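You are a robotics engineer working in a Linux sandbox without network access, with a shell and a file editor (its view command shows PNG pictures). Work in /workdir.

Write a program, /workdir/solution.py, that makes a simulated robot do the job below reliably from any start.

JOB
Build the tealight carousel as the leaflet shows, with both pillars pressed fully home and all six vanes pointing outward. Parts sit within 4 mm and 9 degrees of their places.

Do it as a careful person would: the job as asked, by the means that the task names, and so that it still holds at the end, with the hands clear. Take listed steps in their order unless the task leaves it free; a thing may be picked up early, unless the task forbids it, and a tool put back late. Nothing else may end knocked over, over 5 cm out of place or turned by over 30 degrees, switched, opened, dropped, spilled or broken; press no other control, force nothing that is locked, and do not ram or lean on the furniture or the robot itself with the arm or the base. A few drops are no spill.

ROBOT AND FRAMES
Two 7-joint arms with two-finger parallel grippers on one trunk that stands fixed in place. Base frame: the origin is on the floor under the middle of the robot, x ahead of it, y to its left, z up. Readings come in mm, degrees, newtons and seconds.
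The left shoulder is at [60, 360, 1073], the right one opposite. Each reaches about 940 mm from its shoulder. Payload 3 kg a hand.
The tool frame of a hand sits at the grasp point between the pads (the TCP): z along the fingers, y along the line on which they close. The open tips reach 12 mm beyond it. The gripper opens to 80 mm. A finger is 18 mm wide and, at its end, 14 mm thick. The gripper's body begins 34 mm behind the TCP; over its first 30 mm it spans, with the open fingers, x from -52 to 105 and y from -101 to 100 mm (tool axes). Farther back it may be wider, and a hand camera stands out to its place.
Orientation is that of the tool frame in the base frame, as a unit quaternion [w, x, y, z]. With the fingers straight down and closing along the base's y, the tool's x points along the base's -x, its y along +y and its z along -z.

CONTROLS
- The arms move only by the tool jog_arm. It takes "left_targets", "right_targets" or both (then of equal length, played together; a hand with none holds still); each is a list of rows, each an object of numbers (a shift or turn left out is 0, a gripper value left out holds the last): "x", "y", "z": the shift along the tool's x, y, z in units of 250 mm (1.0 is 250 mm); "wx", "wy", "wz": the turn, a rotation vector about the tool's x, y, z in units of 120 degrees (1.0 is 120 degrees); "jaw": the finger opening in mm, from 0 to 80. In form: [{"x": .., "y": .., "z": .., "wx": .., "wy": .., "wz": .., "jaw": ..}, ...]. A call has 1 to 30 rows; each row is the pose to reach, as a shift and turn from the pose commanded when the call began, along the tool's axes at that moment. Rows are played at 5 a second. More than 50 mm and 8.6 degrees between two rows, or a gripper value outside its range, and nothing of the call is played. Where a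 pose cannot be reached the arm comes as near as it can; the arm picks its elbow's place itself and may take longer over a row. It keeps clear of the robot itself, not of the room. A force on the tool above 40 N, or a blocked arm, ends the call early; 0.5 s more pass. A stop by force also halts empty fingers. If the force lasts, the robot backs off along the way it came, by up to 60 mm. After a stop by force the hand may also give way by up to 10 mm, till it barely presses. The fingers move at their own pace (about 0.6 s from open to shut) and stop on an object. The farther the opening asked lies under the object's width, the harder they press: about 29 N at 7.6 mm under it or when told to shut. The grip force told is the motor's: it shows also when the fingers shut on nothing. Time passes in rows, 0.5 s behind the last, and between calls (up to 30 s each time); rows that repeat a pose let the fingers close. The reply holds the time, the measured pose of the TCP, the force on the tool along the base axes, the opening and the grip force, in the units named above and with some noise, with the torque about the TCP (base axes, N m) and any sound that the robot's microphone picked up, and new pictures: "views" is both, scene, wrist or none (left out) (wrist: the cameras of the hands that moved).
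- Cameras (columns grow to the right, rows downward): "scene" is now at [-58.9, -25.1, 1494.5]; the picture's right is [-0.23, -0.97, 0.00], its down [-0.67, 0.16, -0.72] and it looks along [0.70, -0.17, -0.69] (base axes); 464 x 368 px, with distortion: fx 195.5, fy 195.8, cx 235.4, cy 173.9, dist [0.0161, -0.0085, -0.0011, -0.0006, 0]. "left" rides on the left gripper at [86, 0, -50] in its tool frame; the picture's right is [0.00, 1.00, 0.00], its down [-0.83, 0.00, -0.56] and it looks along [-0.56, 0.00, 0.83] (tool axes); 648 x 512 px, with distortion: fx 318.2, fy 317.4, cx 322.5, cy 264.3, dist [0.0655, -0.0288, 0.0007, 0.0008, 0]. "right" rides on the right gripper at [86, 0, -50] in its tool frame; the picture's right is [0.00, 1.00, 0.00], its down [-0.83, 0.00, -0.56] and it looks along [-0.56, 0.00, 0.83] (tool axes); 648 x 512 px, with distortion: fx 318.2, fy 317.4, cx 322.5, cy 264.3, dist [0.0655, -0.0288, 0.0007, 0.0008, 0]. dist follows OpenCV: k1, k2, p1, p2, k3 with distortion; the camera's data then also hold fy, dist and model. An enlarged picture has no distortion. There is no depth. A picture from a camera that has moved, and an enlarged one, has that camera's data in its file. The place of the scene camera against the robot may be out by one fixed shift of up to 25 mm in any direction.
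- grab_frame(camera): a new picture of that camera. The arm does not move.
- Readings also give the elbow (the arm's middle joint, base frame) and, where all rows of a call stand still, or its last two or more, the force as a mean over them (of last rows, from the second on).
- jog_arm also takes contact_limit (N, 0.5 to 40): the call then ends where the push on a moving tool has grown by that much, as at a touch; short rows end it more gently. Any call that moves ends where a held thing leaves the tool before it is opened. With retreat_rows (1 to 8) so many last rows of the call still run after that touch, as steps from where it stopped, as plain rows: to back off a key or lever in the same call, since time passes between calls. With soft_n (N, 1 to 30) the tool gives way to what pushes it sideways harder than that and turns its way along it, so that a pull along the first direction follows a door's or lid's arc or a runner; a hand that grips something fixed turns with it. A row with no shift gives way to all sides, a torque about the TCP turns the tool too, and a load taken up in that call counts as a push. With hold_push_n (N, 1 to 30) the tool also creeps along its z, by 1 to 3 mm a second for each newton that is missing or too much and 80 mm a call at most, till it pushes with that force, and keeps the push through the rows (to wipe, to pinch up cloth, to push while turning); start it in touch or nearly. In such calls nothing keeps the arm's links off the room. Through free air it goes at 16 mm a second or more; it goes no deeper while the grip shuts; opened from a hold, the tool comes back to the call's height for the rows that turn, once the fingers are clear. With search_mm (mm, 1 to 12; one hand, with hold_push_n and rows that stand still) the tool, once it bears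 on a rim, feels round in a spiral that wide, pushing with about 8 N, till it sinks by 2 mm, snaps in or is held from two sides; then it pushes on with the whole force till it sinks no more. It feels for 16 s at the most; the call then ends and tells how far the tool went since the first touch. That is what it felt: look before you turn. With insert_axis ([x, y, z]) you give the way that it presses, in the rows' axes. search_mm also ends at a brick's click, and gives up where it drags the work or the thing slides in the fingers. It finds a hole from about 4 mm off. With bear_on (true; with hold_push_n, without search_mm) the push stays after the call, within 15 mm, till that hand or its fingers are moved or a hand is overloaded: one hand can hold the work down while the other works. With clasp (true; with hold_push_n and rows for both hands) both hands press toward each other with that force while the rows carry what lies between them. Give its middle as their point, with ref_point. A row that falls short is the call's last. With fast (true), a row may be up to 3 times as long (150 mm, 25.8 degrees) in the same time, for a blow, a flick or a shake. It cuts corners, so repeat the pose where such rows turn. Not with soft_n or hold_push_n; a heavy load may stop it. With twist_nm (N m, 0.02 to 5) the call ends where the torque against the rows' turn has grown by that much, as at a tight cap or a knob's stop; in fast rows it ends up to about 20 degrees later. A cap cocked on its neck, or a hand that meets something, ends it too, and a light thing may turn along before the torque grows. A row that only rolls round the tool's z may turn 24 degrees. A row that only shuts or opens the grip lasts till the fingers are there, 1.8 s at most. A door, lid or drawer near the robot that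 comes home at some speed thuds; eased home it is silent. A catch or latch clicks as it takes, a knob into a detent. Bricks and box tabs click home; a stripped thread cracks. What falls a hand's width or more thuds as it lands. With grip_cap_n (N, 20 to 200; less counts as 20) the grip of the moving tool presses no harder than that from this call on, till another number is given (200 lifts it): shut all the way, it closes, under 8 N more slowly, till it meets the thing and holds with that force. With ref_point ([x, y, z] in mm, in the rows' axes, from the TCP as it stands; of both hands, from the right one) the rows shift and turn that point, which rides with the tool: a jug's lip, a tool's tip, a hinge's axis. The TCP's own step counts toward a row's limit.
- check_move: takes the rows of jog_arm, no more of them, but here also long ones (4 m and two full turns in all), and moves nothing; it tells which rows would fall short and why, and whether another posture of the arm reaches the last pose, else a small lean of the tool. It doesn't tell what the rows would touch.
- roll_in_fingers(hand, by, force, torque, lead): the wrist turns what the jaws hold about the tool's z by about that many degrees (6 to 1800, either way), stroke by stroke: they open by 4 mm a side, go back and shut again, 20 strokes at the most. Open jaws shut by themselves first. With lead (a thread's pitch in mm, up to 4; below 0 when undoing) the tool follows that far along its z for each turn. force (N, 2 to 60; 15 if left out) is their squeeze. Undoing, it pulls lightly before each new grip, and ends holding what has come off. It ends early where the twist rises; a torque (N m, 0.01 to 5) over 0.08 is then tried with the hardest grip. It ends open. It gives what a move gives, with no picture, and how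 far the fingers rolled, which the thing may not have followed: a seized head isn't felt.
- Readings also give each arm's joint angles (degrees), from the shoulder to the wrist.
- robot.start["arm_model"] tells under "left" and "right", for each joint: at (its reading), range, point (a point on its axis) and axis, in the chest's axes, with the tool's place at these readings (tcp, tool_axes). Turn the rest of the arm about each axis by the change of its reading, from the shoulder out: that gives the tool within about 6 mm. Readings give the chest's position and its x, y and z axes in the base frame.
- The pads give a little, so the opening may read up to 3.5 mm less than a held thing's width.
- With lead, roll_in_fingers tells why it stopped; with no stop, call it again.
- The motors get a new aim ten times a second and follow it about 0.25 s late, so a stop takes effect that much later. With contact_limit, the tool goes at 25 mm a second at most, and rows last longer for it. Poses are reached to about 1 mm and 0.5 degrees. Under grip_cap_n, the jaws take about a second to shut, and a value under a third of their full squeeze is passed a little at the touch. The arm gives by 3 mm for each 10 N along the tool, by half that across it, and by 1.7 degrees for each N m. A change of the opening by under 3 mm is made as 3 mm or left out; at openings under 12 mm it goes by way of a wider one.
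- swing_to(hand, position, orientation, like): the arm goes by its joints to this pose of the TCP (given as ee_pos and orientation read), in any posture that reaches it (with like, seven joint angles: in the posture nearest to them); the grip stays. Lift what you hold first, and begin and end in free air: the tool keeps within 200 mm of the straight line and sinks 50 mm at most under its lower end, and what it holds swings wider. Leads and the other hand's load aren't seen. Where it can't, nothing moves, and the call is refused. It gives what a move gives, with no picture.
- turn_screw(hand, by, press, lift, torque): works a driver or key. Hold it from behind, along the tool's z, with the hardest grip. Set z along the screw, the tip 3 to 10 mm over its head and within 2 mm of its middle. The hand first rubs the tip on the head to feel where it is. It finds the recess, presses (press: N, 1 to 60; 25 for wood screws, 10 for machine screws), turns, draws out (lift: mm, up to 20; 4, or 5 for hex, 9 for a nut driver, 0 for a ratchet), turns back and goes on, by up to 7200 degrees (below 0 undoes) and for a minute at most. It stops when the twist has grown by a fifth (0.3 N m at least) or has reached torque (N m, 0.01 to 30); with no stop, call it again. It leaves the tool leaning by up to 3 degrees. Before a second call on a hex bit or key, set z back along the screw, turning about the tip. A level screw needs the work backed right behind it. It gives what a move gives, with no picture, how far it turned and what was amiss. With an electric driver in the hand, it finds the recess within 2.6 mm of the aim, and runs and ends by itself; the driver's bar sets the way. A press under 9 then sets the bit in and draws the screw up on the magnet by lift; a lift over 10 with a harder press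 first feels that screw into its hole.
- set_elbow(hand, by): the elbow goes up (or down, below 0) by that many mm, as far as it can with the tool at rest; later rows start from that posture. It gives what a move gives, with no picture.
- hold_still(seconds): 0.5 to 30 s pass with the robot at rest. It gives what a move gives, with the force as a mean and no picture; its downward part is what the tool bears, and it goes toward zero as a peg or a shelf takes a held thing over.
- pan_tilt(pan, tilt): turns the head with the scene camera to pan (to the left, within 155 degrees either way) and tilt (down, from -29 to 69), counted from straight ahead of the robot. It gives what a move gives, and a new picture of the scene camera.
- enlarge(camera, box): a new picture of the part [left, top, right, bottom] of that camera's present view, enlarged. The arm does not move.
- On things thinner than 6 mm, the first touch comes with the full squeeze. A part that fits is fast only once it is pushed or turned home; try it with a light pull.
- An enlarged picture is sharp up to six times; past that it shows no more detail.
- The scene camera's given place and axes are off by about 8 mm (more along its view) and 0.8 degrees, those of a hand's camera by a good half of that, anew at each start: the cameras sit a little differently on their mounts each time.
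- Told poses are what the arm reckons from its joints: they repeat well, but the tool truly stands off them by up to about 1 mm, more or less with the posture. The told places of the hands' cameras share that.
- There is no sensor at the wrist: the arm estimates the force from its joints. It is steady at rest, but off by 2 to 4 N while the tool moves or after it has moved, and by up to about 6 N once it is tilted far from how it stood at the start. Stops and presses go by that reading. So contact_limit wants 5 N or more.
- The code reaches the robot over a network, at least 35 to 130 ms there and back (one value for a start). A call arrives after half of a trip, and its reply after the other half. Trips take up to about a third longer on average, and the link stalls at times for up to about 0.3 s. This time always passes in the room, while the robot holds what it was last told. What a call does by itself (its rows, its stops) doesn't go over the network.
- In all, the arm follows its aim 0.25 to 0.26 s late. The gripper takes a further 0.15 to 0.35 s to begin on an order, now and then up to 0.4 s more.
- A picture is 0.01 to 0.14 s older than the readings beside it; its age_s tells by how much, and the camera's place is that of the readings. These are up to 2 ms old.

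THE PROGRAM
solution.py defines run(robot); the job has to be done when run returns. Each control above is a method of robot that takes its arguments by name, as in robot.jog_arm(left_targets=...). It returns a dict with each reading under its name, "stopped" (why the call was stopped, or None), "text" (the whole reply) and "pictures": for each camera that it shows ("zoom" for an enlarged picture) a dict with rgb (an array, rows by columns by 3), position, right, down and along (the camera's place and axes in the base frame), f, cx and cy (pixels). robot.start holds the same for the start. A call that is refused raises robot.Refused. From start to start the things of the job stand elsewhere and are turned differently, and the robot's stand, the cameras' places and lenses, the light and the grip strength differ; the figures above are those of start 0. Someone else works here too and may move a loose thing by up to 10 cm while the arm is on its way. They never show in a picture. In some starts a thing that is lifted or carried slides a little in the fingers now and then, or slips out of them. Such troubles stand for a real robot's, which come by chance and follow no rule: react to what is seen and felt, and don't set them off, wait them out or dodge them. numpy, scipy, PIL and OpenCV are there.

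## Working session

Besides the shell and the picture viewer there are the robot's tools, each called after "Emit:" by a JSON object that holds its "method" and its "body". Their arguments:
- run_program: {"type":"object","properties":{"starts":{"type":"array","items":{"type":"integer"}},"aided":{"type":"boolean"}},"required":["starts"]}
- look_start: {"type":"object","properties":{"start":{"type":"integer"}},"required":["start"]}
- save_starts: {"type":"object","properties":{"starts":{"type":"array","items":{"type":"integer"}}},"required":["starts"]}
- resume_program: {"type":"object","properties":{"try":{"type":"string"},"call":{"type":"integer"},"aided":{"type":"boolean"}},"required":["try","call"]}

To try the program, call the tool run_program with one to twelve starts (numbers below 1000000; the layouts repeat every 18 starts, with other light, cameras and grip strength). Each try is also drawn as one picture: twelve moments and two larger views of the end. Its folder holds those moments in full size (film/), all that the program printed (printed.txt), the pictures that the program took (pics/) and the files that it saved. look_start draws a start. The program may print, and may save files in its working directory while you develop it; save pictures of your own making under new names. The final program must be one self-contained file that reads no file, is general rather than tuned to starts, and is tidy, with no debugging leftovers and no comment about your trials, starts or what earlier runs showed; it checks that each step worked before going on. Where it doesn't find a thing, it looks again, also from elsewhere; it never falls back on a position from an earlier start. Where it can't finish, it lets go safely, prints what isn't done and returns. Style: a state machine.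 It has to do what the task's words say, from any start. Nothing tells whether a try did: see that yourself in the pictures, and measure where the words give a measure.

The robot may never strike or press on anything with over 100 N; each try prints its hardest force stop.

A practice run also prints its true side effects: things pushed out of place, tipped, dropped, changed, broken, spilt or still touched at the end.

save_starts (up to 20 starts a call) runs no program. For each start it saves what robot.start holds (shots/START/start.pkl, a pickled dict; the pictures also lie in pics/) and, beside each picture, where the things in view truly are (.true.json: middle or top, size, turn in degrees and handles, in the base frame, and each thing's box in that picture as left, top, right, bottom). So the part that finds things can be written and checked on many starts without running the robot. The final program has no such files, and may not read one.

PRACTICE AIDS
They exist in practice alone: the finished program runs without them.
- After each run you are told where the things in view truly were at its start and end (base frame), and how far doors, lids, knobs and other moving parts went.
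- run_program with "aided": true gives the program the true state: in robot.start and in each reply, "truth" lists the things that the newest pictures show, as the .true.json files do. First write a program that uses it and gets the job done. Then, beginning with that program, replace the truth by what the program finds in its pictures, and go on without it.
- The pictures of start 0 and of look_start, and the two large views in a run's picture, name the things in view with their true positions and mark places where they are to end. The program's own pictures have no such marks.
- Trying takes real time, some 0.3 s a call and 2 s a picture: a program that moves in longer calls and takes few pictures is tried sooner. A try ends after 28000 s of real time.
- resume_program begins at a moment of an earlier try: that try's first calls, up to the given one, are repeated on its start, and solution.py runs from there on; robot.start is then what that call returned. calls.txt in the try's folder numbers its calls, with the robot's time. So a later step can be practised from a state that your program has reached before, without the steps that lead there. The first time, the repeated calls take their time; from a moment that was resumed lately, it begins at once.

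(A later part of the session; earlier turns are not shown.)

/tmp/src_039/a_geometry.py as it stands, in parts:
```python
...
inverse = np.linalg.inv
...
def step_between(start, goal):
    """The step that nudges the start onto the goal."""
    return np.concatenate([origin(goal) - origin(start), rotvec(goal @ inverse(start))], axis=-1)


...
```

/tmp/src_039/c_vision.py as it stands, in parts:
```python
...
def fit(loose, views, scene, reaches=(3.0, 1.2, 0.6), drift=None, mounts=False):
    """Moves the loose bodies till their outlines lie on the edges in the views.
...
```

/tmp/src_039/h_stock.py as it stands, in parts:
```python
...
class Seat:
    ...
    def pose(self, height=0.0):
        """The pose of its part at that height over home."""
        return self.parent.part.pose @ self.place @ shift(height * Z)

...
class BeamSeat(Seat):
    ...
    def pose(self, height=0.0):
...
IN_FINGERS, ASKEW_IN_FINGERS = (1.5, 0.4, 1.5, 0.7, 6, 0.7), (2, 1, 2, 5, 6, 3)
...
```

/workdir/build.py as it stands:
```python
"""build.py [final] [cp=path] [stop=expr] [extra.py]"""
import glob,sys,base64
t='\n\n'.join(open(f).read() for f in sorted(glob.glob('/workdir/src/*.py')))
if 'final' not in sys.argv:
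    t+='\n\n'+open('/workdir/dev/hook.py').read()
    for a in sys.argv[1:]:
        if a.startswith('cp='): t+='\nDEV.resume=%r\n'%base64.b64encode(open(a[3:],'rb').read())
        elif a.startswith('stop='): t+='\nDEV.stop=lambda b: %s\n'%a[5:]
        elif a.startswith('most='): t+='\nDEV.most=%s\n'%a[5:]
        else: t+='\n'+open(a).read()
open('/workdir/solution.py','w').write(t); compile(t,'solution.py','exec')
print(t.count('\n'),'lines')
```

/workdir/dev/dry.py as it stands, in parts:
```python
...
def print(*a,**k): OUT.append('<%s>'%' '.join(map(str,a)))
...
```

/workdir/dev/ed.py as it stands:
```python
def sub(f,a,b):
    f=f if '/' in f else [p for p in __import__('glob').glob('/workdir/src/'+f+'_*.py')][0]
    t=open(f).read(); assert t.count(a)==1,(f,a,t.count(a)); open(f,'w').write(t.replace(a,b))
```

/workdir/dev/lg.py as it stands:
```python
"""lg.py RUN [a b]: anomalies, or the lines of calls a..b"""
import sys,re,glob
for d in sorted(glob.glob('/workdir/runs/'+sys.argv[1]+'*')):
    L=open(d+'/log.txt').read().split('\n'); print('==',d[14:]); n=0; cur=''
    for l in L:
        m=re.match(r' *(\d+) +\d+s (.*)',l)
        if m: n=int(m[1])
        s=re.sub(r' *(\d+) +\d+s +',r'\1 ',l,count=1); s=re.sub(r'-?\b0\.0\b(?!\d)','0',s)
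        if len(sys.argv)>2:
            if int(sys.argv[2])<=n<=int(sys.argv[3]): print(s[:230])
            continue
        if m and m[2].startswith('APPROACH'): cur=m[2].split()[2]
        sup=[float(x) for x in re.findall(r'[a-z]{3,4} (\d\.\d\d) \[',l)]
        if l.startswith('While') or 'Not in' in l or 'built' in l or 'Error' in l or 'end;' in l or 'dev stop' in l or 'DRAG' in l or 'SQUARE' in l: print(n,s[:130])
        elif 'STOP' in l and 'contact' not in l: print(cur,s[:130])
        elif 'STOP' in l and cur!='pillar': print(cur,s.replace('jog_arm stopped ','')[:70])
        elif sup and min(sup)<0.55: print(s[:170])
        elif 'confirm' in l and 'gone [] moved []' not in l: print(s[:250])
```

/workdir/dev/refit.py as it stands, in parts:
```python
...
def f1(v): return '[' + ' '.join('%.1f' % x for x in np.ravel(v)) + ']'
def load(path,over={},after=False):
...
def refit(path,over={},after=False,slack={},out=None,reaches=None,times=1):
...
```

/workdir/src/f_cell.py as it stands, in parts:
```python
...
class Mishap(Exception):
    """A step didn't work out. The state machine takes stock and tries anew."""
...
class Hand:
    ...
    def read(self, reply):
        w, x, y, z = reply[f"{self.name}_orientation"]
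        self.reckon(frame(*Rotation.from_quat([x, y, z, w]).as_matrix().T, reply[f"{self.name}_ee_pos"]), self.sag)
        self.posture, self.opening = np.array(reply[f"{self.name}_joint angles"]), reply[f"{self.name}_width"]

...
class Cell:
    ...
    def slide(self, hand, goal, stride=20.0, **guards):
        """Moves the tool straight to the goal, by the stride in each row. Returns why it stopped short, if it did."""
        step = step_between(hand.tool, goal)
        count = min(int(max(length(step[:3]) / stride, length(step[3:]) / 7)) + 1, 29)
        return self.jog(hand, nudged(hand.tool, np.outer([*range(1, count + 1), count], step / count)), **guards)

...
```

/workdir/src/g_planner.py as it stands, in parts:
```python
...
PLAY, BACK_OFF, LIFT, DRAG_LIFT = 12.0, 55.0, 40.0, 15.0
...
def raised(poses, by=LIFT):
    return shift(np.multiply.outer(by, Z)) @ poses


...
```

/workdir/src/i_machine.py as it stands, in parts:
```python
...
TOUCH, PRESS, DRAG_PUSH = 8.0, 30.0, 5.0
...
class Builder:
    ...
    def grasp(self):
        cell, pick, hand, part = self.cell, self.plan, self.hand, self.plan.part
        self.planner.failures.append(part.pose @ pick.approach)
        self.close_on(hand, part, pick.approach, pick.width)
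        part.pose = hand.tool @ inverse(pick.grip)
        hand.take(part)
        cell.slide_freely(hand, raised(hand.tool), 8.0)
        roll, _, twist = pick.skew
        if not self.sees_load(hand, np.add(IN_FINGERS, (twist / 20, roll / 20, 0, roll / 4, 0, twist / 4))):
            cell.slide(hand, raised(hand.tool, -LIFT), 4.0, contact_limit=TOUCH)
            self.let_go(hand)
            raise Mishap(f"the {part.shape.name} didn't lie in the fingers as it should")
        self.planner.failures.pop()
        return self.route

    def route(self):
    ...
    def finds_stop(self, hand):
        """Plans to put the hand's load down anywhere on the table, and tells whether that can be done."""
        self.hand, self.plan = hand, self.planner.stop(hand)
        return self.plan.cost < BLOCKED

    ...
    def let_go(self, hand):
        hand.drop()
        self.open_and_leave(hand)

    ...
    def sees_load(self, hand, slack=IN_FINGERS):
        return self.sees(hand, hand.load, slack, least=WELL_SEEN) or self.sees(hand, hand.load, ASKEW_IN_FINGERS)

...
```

View /workdir/dev/mont.png

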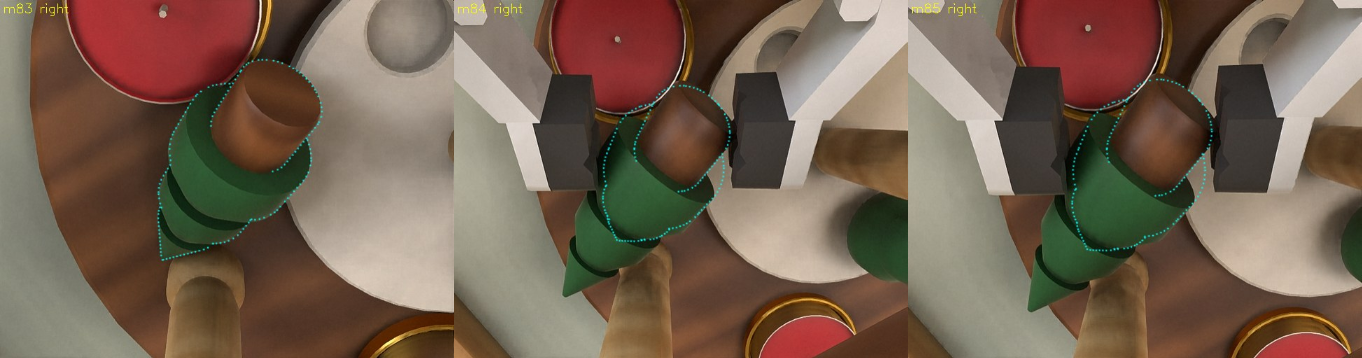

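```bash
cd /workdir && sed -n 105,215p src/h_stock.py; cat > dev/t101.py <<'E'
exec(open('/workdir/dev/refit.py').read())
l0,_,_,d0=load('runs/046_start118/m083.pkl',after=True); lay=list(l0)[0].pose
for slack in ((2, 1, 2, 5, 6, 3),(2,3,2,6,6,6),(3,3,3,8,8,8)):
  for m in ('084','085'):
    loose,views,scene,d=load(f'runs/046_start118/m{m}.pkl'); b=list(loose)[0]; tool=b.pose@b.grip
    b.pose=raised(lay); b.grip=inverse(b.pose)@tool; before=b.pose
    for _ in range(2):
        sup=fit({b:slack},views,scene,d['reaches'],d['drift'])[0]; print(slack,m,d['reaches'],'%.2f'%sup[b],f1(step_between(before,b.pose)))
E
python3 dev/t101.py
```

```text
# ---------------------------------------------------------------------------------------------------------------------

USUAL_TOP = 740.0
IN_REACH = np.array([(530, -660), (980, 200.0)])
SURE, WELL_SEEN, SEEN = 0.8, 0.68, 0.53

# How far a thing may be from where it is thought to be.
RESTING, LET_GO = (3, 3, 0.8, 2, 2, 6), (1.5, 1.5, 1.5, 4, 4, 4)
IN_FINGERS, ASKEW_IN_FINGERS = (1.5, 0.4, 1.5, 0.7, 6, 0.7), (2, 1, 2, 5, 6, 3)
BUILT_IN = {BASE: (1.5, 1.5, 0.4, 0.1, 0.1, 1), TURNTABLE: (1, 1, 0.5, 1, 1, 5), PILLAR: (1, 1, 0.5, 0.4, 0.4, 0.01),
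            HUB: (1.5, 1.5, 0.8, 2, 2, 5)}

# Hand, place of the tool, its turn and its lean: first counted from the robot, then from the racks.
FIRST_LOOKS = [("left", (640, 180, 1050), 0, 0), ("right", (630, -160, 1050), 0, 0),
               ("right", (630, -380, 1050), 0, 0), ("left", (640, 0, 1050), 0, 0)]
CLOSER_LOOKS = [("left", (5, 155, 310), 180, 15), ("left", (-35, 125, 310), -90, 0), ("right", (-15, -435, 300), 0, 0),
                ("right", (-35, -355, 310), -88, 0), ("right", (-25, -205, 310), 88, 0)]


class Stock:
    """Keeps the cell's knowledge of the bench in step with the pictures."""

    def __init__(self, cell, seats):
        self.cell, self.seats, self.surveys = cell, seats, 0

    def survey(self):
        """Looks over the whole bench, from other places each time, and accounts for all parts."""
        cell = self.cell
        views = self.overlook(FIRST_LOOKS, np.zeros(3))
        calibrated = bool(cell.fixtures)
        if not calibrated:
            for hand in cell.hands:
                self.learn_camera(hand, [view for view in views if view.hand == hand.name])
            self.find_bench(views)
        views += self.overlook(CLOSER_LOOKS, origin(cell.fixtures[0].pose))
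        self.surveys += 1
        if calibrated:
            self.reconcile(views)
        self.confirm(views)
        self.assign(views)
        for shape in KIT:
            while self.is_missing(shape) and any(self.find(shape, views) for _ in range(3)):
                if not calibrated and shape in (BASE, PILLAR, HUB):
                    self.calibrate(views)
        if not calibrated:
            self.calibrate(views)
        self.assign(views)

    def overlook(self, looks, anchor):
        cell, views = self.cell, []
        for name, place, yaw, lean in looks:
            hand = getattr(cell, name)
            jitter = RANDOM.uniform(-1, 1, 6) * (30, 30, 0, 0, 0, 25) * min(self.surveys, 1)
            tool = nudged(shift(anchor + place) @ about(Y, -lean) @ about(Z, yaw) @ DOWNWARD, jitter)
            posture = cell.clear_posture(hand, tool)
            if posture is not None and cell.try_travel(hand, posture):
                view = cell.look(hand)
                view.blockers += [Body(holder.load.shape, holder.load.pose) for holder in cell.hands if holder.load]
                view.pads = Body(OPEN_PADS, hand.tool)
                views.append(view)
        return views

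    @staticmethod
    def learn_camera(hand, views):
        """Finds the camera's colour cast from the mat, and roughly its true place from the hand's own pads."""
        spots = np.column_stack([RANDOM.uniform((570, -500), (900, 50), (3000, 2)), np.full(3000, USUAL_TOP)])
        pixels = [view.project(spots)[0] for view in views]
        colours = [sample(view.rgb, at[None])[0, view.shows(at)] for view, at in zip(views, pixels)]
        tones = chroma(np.concatenate(colours))
        hand.cast = np.median(tones[tones.sum(1) < np.percentile(tones.sum(1), 20) + 0.12], axis=0)
        for view in views:
            view.cast = hand.cast
        offsets = np.array(list(itertools.product((-6, 0, 6), repeat=3)))
        hand.mount_error = hand.mount_error @ camera_error([view.pads for view in views], views, [], offsets)

    def register(self, hand, *parts):
        """Finds the hand's sag by a look at the parts, or else at what has been built."""
        parts = parts or [seat.part for seat in self.seats if seat.part and seat.shape not in (TREE, VANE)]
        view = self.cell.look(hand, np.vstack([around(part.centre, part.shape.radius + 8) for part in parts]))
        offsets = np.array(list(itertools.product((-6, 0, 6), (-6, 0, 6), (0,))))
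        error = camera_error(parts, [view], self.cell.scene(), offsets)
        hand.reckon(hand.told, hand.camera @ error @ inverse(hand.camera) @ hand.sag)

    def find_bench(self, views):
        found = search(RACKS, views, [], IN_REACH, shift(USUAL_TOP * Z))
        if found.score < SURE - 0.2:
            self.surveys += 1
            raise Mishap("the racks are not in sight")
        self.cell.fixtures = [Body(shape, found.pose) for shape in (RACKS, BENCH, SURROUNDINGS)]
        self.calibrate(views)

    def calibrate(self, views):
        """Fits the cameras' places on the hands together with all that has been found."""
        cell, racks = self.cell, self.cell.fixtures[0]
        evidence = [Evidence(view, RACKS, cell.parts) for view in views]
        finds = [on_edges(RACKS, racks.pose @ shift(x * X), views, evidence, cell.parts, (3, 3, 2, 0.1, 0.1, 1))
                 for x in (-8, 0, 8)]
        racks.pose = max(finds, key=lambda find: find.score).pose
        loose = {body: (5, 5, 4, 0.1, 0.1, 3) if body.shape in (RACKS, BASE) else (4, 4, 3, 2, 2, 5)
                 for body in [racks] + cell.parts} | {view.pads: FIXED for view in views}
        errors = fit(loose, views, cell.scene(), (6.0, 3.0, 2.0, 1.2), mounts=True)[1]
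        for hand in cell.hands:
            hand.mount_error = hand.mount_error @ errors[hand.name]
        for view in views:
            view.pose = view.pose @ errors[view.hand]
        undersides = [carry(body.pose, body.shape.corners)[:, 2].min() for body in [racks] + cell.parts]
        cell.top = np.percentile(undersides, 35)
        for body in cell.fixtures:
            body.pose = shift((*origin(racks.pose)[:2], cell.top))

    def reconcile(self, views):
(2, 1, 2, 5, 6, 3) 084 [3.  1.3 0.6] 0.37 [1.0 0.5 0.0 -0.2 1.9 -2.0]
(2, 1, 2, 5, 6, 3) 084 [3.  1.3 0.6] 0.36 [1.0 0.8 -0.6 -1.6 1.7 -2.8]
(2, 1, 2, 5, 6, 3) 085 [3.  1.3 0.6] 0.38 [1.7 0.1 -0.1 0.4 2.4 -2.3]
(2, 1, 2, 5, 6, 3) 085 [3.  1.3 0.6] 0.38 [2.1 0.4 -0.2 -0.6 2.2 -3.3]
(2, 3, 2, 6, 6, 6) 084 [3.  1.3 0.6] 0.35 [1.2 0.9 -0.1 -1.0 1.4 -3.0]
(2, 3, 2, 6, 6, 6) 084 [3.  1.3 0.6] 0.40 [1.5 1.7 -0.7 -2.7 0.9 -4.0]
(2, 3, 2, 6, 6, 6) 085 [3.  1.3 0.6] 0.35 [1.1 0.9 -0.2 -1.1 0.5 -1.9]
(2, 3, 2, 6, 6, 6) 085 [3.  1.3 0.6] 0.39 [1.3 1.8 -0.5 -2.6 0.0 -2.7]
(3, 3, 3, 8, 8, 8) 084 [3.  1.3 0.6] 0.37 [1.3 1.2 -0.4 -2.1 1.4 -3.6]
(3, 3, 3, 8, 8, 8) 084 [3.  1.3 0.6] 0.37 [1.7 2.1 -1.4 -4.9 0.9 -4.8]
(3, 3, 3, 8, 8, 8) 085 [3.  1.3 0.6] 0.39 [1.3 1.3 -0.8 -2.4 0.7 -2.1]
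(3, 3, 3, 8, 8, 8) 085 [3.  1.3 0.6] 0.41 [1.1 2.1 -1.5 -5.1 -0.0 -2.9]
```

```bash
cd /workdir && grep -l "didn't lie" runs/0[234]*/log.txt runs/039*/printed.txt | while read f; do echo $f; grep -B8 "didn't lie" $f | grep "APPROACH\| m[0-9]" | cut -c1-150; done; cat runs/0[34]*/log.txt | grep APPROACH | awk '{gsub(/[\[\]]/,""); r=$17<0?-$17:$17; t=$19<0?-$19:$19; if (r>15) n[$5]++} END{for(k in n) print k,n[k]}'; grep -n "^def \|^class \|^Find" src/d_search.py src/c_vision.py; grep -n "def on_edges" -A32 src/d_search.py;  grep -n "def measure" -A22 src/h_stock.py
```

```text
runs/025_start6/log.txt
325  502s APPROACH right tree cost 2.7 at [640.6 -125.2 757.3] tilt 26 w 21.0 skew [0.1 -0.0 0.0] part tilt 102
330  519s    m041 tree 0.88 [-0.6 0.5 0.6 0.3 0.1 -0.0] drift 
335  527s    m042 tree 0.32 [-0.0 0.0 -0.1 -0.0 -0.3 -0.0] drift 
runs/029_start24/log.txt
202  302s    m027 base 0.83 [-0.2 0.1 0.0 -0.0 -0.0 -0.1] | turn 0.96 [-0.2 -0.8 0.0 -0.4 -0.3 -0.1] misfit [0.1 0.0 0.3] drift [0.5 -0.2 -0.0]
202  302s APPROACH left tree cost 16.0 at [904.3 100.9 782.2] tilt 42 w 21.0 skew [39.0 -0.0 -0.0] part tilt 0
212  322s    m028 tree 0.87 [-0.7 -0.1 0.3 -1.1 0.3 0.1] drift 
217  330s    m029 tree 0.46 [0.4 0.3 0.4 -9.1 2.0 -0.0] drift 
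runs/046_start118/log.txt
653 1046s APPROACH right tree cost 16.2 at [766.0 -284.7 789.8] tilt 58 w 26.8 skew [25.0 -0.0 -0.0] part tilt 118
659 1058s    m083 tree 0.83 [-1.1 1.0 -0.1 -0.9 -0.4 -0.2] misfit [28.3 24.2 116.9] drift 
664 1066s    m084 tree 0.53 [0.0 0.0 0.1 0.5 -0.4 -0.0] misfit [34.8 59.1 139.4] drift 
665 1066s    m085 tree 0.52 [-0.2 -0.0 0.2 -0.1 0.1 -0.1] misfit [34.8 58.8 139.3] drift 
vane 30
tree 7
src/d_search.py:9:def silhouettes(view, bodies, margin, colours=None):
src/d_search.py:23:class Evidence:
src/d_search.py:48:def rating(shape, poses, evidence, blur=2.0):
src/d_search.py:60:def improved(shape, poses, freedom, evidence, edge, start=8.0, keep=40):
src/d_search.py:76:def onto_colour(shape, colour, poses, evidence, area):
src/d_search.py:95:def spun(shape, pose, views):
src/d_search.py:109:class Find(namedtuple("Find", "pose colour edges doubt")):
src/d_search.py:117:def is_doubled(body, others):
src/d_search.py:123:def on_edges(shape, pose, views, evidence, known, slack, doubt=0.0, drift=None):
src/d_search.py:133:def catch_up(body, slack, views, scene, drift):
src/d_search.py:156:def beam_error(beam, anchors, view, scene, drift):
src/d_search.py:169:def camera_error(bodies, views, scene, offsets):
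src/d_search.py:183:def search(shape, views, known, area, racks, count=900):
src/c_vision.py:11:def ramp(values, low, high):
src/c_vision.py:15:def chroma(rgb):
src/c_vision.py:19:def colour_shares(rgb, cast):
src/c_vision.py:30:class View:
src/c_vision.py:59:def sample(image, pixels):
src/c_vision.py:64:def lumps_on_rays(eye, points, bodies):
src/c_vision.py:80:def outline(body, view, scene, count=240):
src/c_vision.py:118:def edge_candidates(view, points, normals, colours, reach, count=4):
src/c_vision.py:145:def side_agreement(view, rgb, slope, colours):
src/c_vision.py:160:def share_found(found, wanted):
src/c_vision.py:165:def fit(loose, views, scene, reaches=(3.0, 1.2, 0.6), drift=None, mounts=False):
123:def on_edges(shape, pose, views, evidence, known, slack, doubt=0.0, drift=None):
124-    body = Body(shape, pose)
125-    if shape in (BASE, TURNTABLE, HUB):
126-        fit({body: slack}, views, known, (4.0, 2.0), drift)
127-        body.pose = spun(shape, body.pose, views)
128-    support = fit({body: slack}, views, known, (4.0, 2.0, 1.0), drift)[0][body]
129-    doubt += shape is not RACKS and is_doubled(body, known)
130-    return Find(body.pose, rating(shape, body.pose[None], evidence)[0], support, doubt)
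131-
132-
133-def catch_up(body, slack, views, scene, drift):
134-    """Moves the body to where it fits clearly better, in case it has slipped or spun farther than one fit reaches."""
135-    start, pivot, finds = body.pose, body.pivot, []
136-    steps = RANDOM.uniform(-1, 1, (48, 6)) * np.linspace(1.5, 8, 48)[:, None] * slack * (np.array(slack) >= 1)
137-    if body.grip is not None:
138-        steps = np.vstack([np.outer(np.arange(6, 31, 6), (-pivot[2, 0], 0, -pivot[2, 2], 0, 0, 0)), steps])
139-    if body.seat and body.shape in SPINNERS:
140-        most = 180 if body.markers else 180 / body.shape.symmetry
141-        steps = np.outer(sorted(np.arange(6 - most, most, 12), key=abs), (0, 0, 0, 0, 0, 1))
142-    for count, step in enumerate(np.vstack([np.zeros(6), steps])):
143-        body.move_to(pivot @ nudged(HERE, step) @ inverse(pivot) @ start)
144-        support = fit({body: np.multiply(slack, 2)}, views, scene, (4.0, 1.5, 0.8), drift)[0][body]
145-        if body.markers:
146-            markers = {Body(marker.shape, marker.pose): (1, 1, 1, 2, 2, 2) for marker in body.markers}
147-            others = [other for other in scene if other not in body.markers] + list(markers)
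148-            support = (support + np.mean(list(fit(markers, views, others, (4.0, 1.5), drift)[0].values()))) / 2
149-            support -= count > 0 and any(is_doubled(marker, others) for marker in markers)
150-        finds.append((support - 0.05 * (count > 0), body.pose if count else start))
151-        if max(find[0] for find in finds) > (0.55 if body.shape is BASE else 0.78):
152-            break
153-    body.move_to(max(finds, key=lambda find: find[0])[1])
154-
155-
283:    def measure(self, loose, hands, points, reach=3.0):
284-        """Fits the loose parts to close-ups of the points, as the first of the hands reckons. Returns their support."""
285-        cell = self.cell
286-        views = [cell.look(hand, points) for hand in hands]
287-        drift = {hand.name: 1.2 for hand in hands[1:]} | {hands[0].name: 0.05}
288-        if len(hands) > 1:
289-            over_pins = hands[0].load and hands[0].load.shape is BEAM
290-            (self.mend_sag_from_aside if over_pins else self.mend_sag)(hands, loose, views, drift)
291-        for part in loose:
292-            catch_up(part, loose[part], views, cell.scene(), drift)
293-        support = fit(loose, views, cell.scene(), np.geomspace(reach, 0.6, 3), drift)[0]
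294-        for hand in cell.hands:
295-            if hand.load in loose:
296-                hand.take(hand.load)
297-        return support
298-
299-    def mend_sag(self, hands, loose, views, drift):
300-        """Shifts the first hand, step by step, for as long as that makes the cameras agree better."""
301-        cell, hand, sag = self.cell, hands[0], hands[0].sag
302-        poses, axes = {part: part.pose for part in cell.parts}, hand.camera[:3, :3]
303-
304-        def try_out(steps):
305-            for part, pose in poses.items():
```

```bash
cd /workdir && python3 - <<'E'
exec(open('/workdir/dev/ed.py').read())
sub('i','''        if not self.sees_load(hand, np.add(IN_FINGERS, (twist / 20, roll / 20, 0, roll / 4, 0, twist / 4))):
            cell.slide(hand, raised(hand.tool, -LIFT), 4.0, contact_limit=TOUCH)
            self.let_go(hand)
            raise Mishap(f"the {part.shape.name} didn't lie in the fingers as it should")
        self.planner.failures.pop()
        return self.route
''','''        if self.sees_load(hand, np.add(IN_FINGERS, (twist / 20, roll / 20, 0, roll / 4, 0, twist / 4))):
            self.planner.failures.pop()
            return self.route
        # What hasn't turned into line is better put down in the open than back into its tight spot.
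        if max(roll, twist) > 15 and self.finds_stop(hand):
            return self.put_down
        cell.slide(hand, raised(hand.tool, -LIFT), 4.0, contact_limit=TOUCH)
        self.let_go(hand)
        raise Mishap(f"the {part.shape.name} didn't lie in the fingers as it should")
''')
E
python3 build.py cp=runs/045_start118/cp652.pkl most=4 'stop=sum(s.part is not None for s in b.seats)>14'
```

```text
2805 lines
```

Emit:
{"method": "resume_program", "body": {"try": "045_start118", "call": 652}}

```text
start 118: the program ran to its end; ended at 1335 s after 156 calls; force stops 0; side effects: none; picture: runs/047_start118/film.png
truly, at the start (base frame, mm): carousel base middle [800.0, -245.0, 755.0], turned -90.0 degrees; scented tealight middle [835.0, -92.0, 748.0], turned -179.0 degrees; scented tealight middle [610.0, -64.0, 748.0], turned 151.0 degrees; scented tealight middle [732.0, 81.0, 748.0], turned -6.0 degrees; scented tealight middle [594.0, -370.0, 748.0], turned 10.0 degrees; finial middle [773.0, -368.0, 753.0], turned 64.0 degrees; fir tree middle [672.0, -98.0, 772.0], turned 117.0 degrees; finial middle [714.0, -375.0, 753.0], turned 80.0 degrees; fir tree middle [812.0, 47.0, 772.0], turned -4.0 degrees; turntable middle [931.0, 49.0, 845.0], turned 15.0 degrees; cross beam middle [638.0, -236.0, 745.0], turned -101.0 degrees; rotor hub middle [644.0, 71.0, 760.0], turned -20.0 degrees; vane middle [618.0, -572.0, 750.0], turned -119.0 degrees; vane middle [672.0, -453.0, 764.0], turned -90.0 degrees; vane middle [724.0, -453.0, 764.0], turned -90.0 degrees; vane middle [776.0, -453.0, 764.0], turned -90.0 degrees
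truly, at the end (base frame, mm): carousel base middle [800.0, -245.0, 755.0], turned -90.0 degrees; scented tealight middle [739.0, -206.0, 772.0], turned -144.0 degrees; scented tealight middle [862.0, -285.0, 772.0], turned -11.0 degrees; scented tealight middle [861.0, -205.0, 772.0], turned -35.0 degrees; scented tealight middle [739.0, -285.0, 772.0], turned -20.0 degrees; finial middle [801.0, -173.0, 915.0], turned -117.0 degrees; fir tree middle [830.0, -242.0, 802.0], turned -152.0 degrees; finial middle [801.0, -316.0, 915.0], turned 81.0 degrees; fir tree middle [873.0, -354.0, 752.0], turned 69.0 degrees; turntable middle [801.0, -245.0, 849.0], turned 95.0 degrees; cross beam middle [801.0, -244.0, 897.0], turned 90.0 degrees; rotor hub middle [864.0, -71.0, 757.0], turned 49.0 degrees; vane middle [618.0, -572.0, 750.0], turned -119.0 degrees; vane middle [672.0, -453.0, 764.0], turned -90.0 degrees; vane middle [724.0, -453.0, 764.0], turned -90.0 degrees; vane middle [776.0, -453.0, 764.0], turned -90.0 degrees
668 While in state 'hand_over': the right hand has lost its load.
704 While in state 'single_out': there is no way to get at a tree.
738 While in state 'single_out': there is no way to get at a tree.
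774 While in state 'single_out': there is no way to get at a tree.
808 While in state 'single_out': there is no way to get at a tree.
808 end; real 209 s, cpu 95 s, mishaps 5
```

```bash
cd /workdir && python3 dev/lg.py 047_start118 650 740 | grep -v LEG | cut -c1-200; python3 - <<'E'
import cv2,glob,numpy as np
ims=[cv2.imread(f) for f in sorted(glob.glob('/workdir/runs/047_start118/m*.jpg'))]
cv2.imwrite('/workdir/dev/mont.png',np.hstack([cv2.resize(i,None,fx=.7,fy=.7) for i in ims]))
E
```

```text
== 047_start118
653 APPROACH right tree cost 16.2 at [766.0 -284.7 789.8] tilt 58 w 26.8 skew [25.0 0 0] part tilt 118
659 m083 tree 0.83 [-0.8 1.2 -0.1 -0.9 -0.4 -0.2] misfit [28.0 24.2 116.9] drift 
659 eased 2.0
660 slide right off [-0.9 -0.1 0 0 0.5 0.1] F [0.9 -4.1 -1.4] [-0.1 -2.3 -2.0]
664 m084 tree 0.75 [-0.2 0 0 -0.5 -10.5 0] misfit [29.5 50.4 100.0] drift 
664 HAND_OVER right cost 9.4 opening 28.9
668 SOUND jog_arm heard: thud
668 STOP jog_arm stopped in row 5 (right hand): the held thing left the tool
While in state 'hand_over': the right hand has lost its load.
668 RECOVER 
668 SURVEY 
704 confirm: gone [] moved [('tree', '[-0.1 2.0 -0.2 -0.3 0.1 3.2]')]
704 search tree colour 0.50 edges 0.91 doubt 0.12 [843.2 -354.7 757.7] tilt 101
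704 parts 20 seated 12 top 740.2 [795.6 -24.7 740.2]
While in state 'single_out': there is no way to get at a tree.
704 RECOVER 
704 SURVEY 
738 confirm: gone [] moved []
738 parts 20 seated 12 top 740.2 [795.6 -24.7 740.2]
While in state 'single_out': there is no way to get at a tree.
738 RECOVER 
738 SURVEY 
```

View /workdir/dev/mont.png

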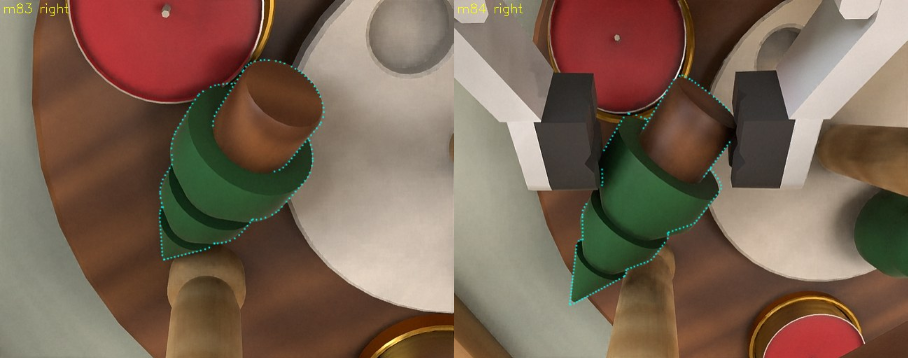

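```bash
cd /workdir && for r in 035_start65 038_start83 045_start119 037_start70 038_start88 045_start106 045_start115; do echo == $r; awk '/SQUARE/{print prev; f=1} /APPROACH/{if(f){print; f=0}; prev=$0} /search vane/{if(f)print}' runs/$r/log.txt | cut -c1-140; done; python3 dev/lg.py 045_start119 733 790 | grep "APPROACH\|PUT\|HAND\|INSERT\|SQUARE" | cut -c1-150
```

```text
== 035_start65
630 1053s APPROACH right vane cost 20.8 at [731.3 -575.5 757.4] tilt 3 w 12.8 skew [-10.7 -0.0 -53.7] part tilt 83
678 1159s    search vane colour 0.83 edges 0.90 doubt 0.00 [734.6 -590.1 743.6] tilt 84
678 1159s APPROACH right vane cost 9.2 at [733.4 -571.5 754.8] tilt 1 w 12.8 skew [-6.3 -0.0 0.4] part tilt 84
== 038_start83
728 1246s APPROACH right vane cost 20.2 at [731.1 -575.9 756.0] tilt 2 w 12.8 skew [-8.9 0.0 -54.7] part tilt 83
772 1342s    search vane colour 0.90 edges 0.91 doubt 0.00 [732.2 -590.8 743.7] tilt 84
772 1342s APPROACH right vane cost 9.4 at [735.4 -572.2 755.3] tilt 1 w 12.8 skew [-4.9 0.0 -1.9] part tilt 84
== 045_start119
668 1077s APPROACH right vane cost 21.4 at [742.3 -575.0 757.6] tilt 3 w 12.8 skew [-10.8 -0.0 -54.9] part tilt 84
733 1200s    search vane colour 0.92 edges 0.93 doubt 0.00 [734.4 -594.1 744.4] tilt 84
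733 1200s APPROACH right vane cost 10.0 at [742.4 -576.5 755.9] tilt 4 w 12.8 skew [-5.2 -0.0 -13.1] part tilt 84
== 037_start70
568  881s APPROACH right vane cost 23.0 at [924.6 -543.1 759.4] tilt 38 w 1.8 skew [-1.7 0.0 -56.8] part tilt 81
616  985s    search vane colour 0.88 edges 0.94 doubt 0.18 [864.0 -524.9 745.9] tilt 83
616  985s APPROACH right vane cost 1.5 at [777.4 -420.7 778.9] tilt 3 w 6.5 skew [0.0 0.0 0.0] part tilt 3
983 1656s APPROACH right vane cost 18.5 at [828.7 -571.2 755.9] tilt 15 w 12.8 skew [4.0 0.0 47.6] part tilt 82
1030 1757s    search vane colour 0.75 edges 0.88 doubt 0.00 [847.5 -580.8 744.0] tilt 83
1030 1757s APPROACH right vane cost 10.0 at [830.6 -569.2 754.9] tilt 15 w 12.8 skew [-5.9 0.0 4.2] part tilt 83
== 038_start88
603  973s APPROACH right vane cost 22.3 at [924.1 -542.6 758.3] tilt 38 w 1.8 skew [-2.4 0.0 -56.7] part tilt 81
651 1080s    search vane colour 0.93 edges 0.93 doubt 0.00 [851.6 -523.1 744.0] tilt 83
651 1080s APPROACH right vane cost 17.9 at [827.8 -569.9 755.5] tilt 16 w 12.8 skew [5.0 -0.0 47.2] part tilt 83
651 1080s APPROACH right vane cost 17.9 at [827.8 -569.9 755.5] tilt 16 w 12.8 skew [5.0 -0.0 47.2] part tilt 83
694 1180s    search vane colour 0.79 edges 0.85 doubt 0.00 [843.8 -577.0 743.6] tilt 83
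694 1180s APPROACH right vane cost 9.6 at [868.5 -522.1 755.3] tilt 13 w 12.8 skew [5.4 -0.0 -0.9] part tilt 83
== 045_start106
548  858s APPROACH right vane cost 21.6 at [917.6 -499.0 757.4] tilt 35 w 12.8 skew [20.8 -0.0 -40.8] part tilt 82
603  967s    search vane colour 0.93 edges 0.86 doubt 0.00 [899.9 -489.7 744.6] tilt 83
603  967s APPROACH right vane cost 11.1 at [911.8 -496.7 754.8] tilt 37 w 12.8 skew [3.1 0.0 -16.3] part tilt 83
== 045_start115
569  926s APPROACH right vane cost 19.5 at [879.2 -554.2 758.0] tilt 21 w 12.8 skew [-22.0 0.0 31.1] part tilt 83
620 1034s    search vane colour 0.89 edges 0.86 doubt 0.00 [854.9 -560.2 745.1] tilt 84
620 1034s APPROACH right vane cost 14.5 at [878.9 -550.1 756.5] tilt 32 w 12.8 skew [-19.6 0.0 19.7] part tilt 84
733 APPROACH right vane cost 10.0 at [742.4 -576.5 755.9] tilt 4 w 12.8 skew [-5.2 0 -13.1] part tilt 84
746 HAND_OVER right cost 9.6 opening 12.1
765 HAND_OVER left cost 5.1 opening 1.6
784 INSERT right cost 0.4 opening 6.2
```

```bash
cd /workdir && python3 build.py final && cp solution.py /tmp/final_048.py && rm -rf /tmp/src_048 && cp -r src /tmp/src_048 && md5sum solution.py && awk 'length>120' solution.py | wc -l && (python3 -m pyflakes solution.py 2>&1 | head -5); diff /tmp/final_039.py solution.py; grep -n "open(\|pickle\|DEV\b" solution.py | head
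```

```text
2638 lines
2b9795801a35d15557b71d1d173ff7d1  solution.py
0
python3.13: No module named pyflakes
398c398
< VANE_DROOP = 3.5
---
> VANE_DROOP, VANE_PEG = 3.5, 13.0
407c407
<      box((-2.35, 2.35), (-2.35, 2.35), (-13, 0), "wood")],
---
>      box((-2.35, 2.35), (-2.35, 2.35), (-VANE_PEG, 0), "wood")],
1153c1153,1154
<         return clearances(part.shape.solids.at(part.pose[None]), joined(bearers)).min() < -3
---
>         sunk = clearances(part.shape.solids.at(part.pose[None]), joined(bearers)).min() < -3
>         return sunk and angle(part.pose[:3, 2], Z) < 25
1201a1203,1208
>     def ease_jaws(self, hand, opening):
>         """Brings the fingers to the opening in short steps, so that they don't fling what they meet."""
>         steps = np.linspace(hand.opening, opening, max(int(abs(hand.opening - opening) / 3.5), 1) + 1)[1:]
>         for step in steps.tolist():
>             self.call("jog_arm", **{f"{hand.name}_targets": [{"jaw": step}] * 2})
> 
1424c1431,1432
<            round_fan(34, 21, range(0, 91, 10), 0, 7), round_fan(18.5, 26.8, range(30, 121, 15), 0.1, 6)),
---
>            round_fan(34, 21, range(0, 91, 10), 0, 7), round_fan(18.5, 26.8, range(30, 121, 15), 0.1, 6),
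>            round_fan(18.5, 26.8, range(135, 181, 15), 1.0, 6)),
1439c1447,1448
<            *(fan((18, 0.5 * side, 6.4), Z, -side * Y, 12.8, range(-45, 46, 15), 0.1, 7.5) for side in (1, -1)),
---
>            *(fan((x, 0.5 * side, 6.4), Z, -side * Y, 12.8, range(-45, 46, 15), cost, 7.5)
>              for x, cost in ((18, 0.1), (29, 1.6)) for side in (1, -1)),
1497a1507,1512
> def wedges_peg(tools, widths):
>     """Whether the pads, shutting at these poses in a vane's frame, bear on its peg, which can shoot it out of them."""
>     x, y, z = carry(inverse(tools), (0, 0, -VANE_PEG))[:, 0].T
>     return (np.abs(x) < 11) & (np.abs(y) > widths / 2 + 5) & (z < 2 * PAD_TIP)
> 
> 
1590a1606
>             costs += AWKWARD * (part.shape is VANE) * wedges_peg(approaches, widths)
2302c2318
<         cell.set_jaws(pick.hand, span(pick.width, pick.skew[0], 5.0))
---
>         cell.ease_jaws(pick.hand, span(pick.width, pick.skew[0], 5.0))
2330,2335c2346,2354
<         if not self.sees_load(hand, np.add(IN_FINGERS, (twist / 20, roll / 20, 0, roll / 4, 0, twist / 4))):
<             cell.slide(hand, raised(hand.tool, -LIFT), 4.0, contact_limit=TOUCH)
<             self.let_go(hand)
<             raise Mishap(f"the {part.shape.name} didn't lie in the fingers as it should")
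<         self.planner.failures.pop()
<         return self.route
---
>         if self.sees_load(hand, np.add(IN_FINGERS, (twist / 20, roll / 20, 0, roll / 4, 0, twist / 4))):
>             self.planner.failures.pop()
>             return self.route
>         # What hasn't turned into line is better put down in the open than back into its tight spot.
>         if max(roll, twist) > 15 and self.finds_stop(hand):
>             return self.put_down
>         cell.slide(hand, raised(hand.tool, -LIFT), 4.0, contact_limit=TOUCH)
>         self.let_go(hand)
>         raise Mishap(f"the {part.shape.name} didn't lie in the fingers as it should")
```

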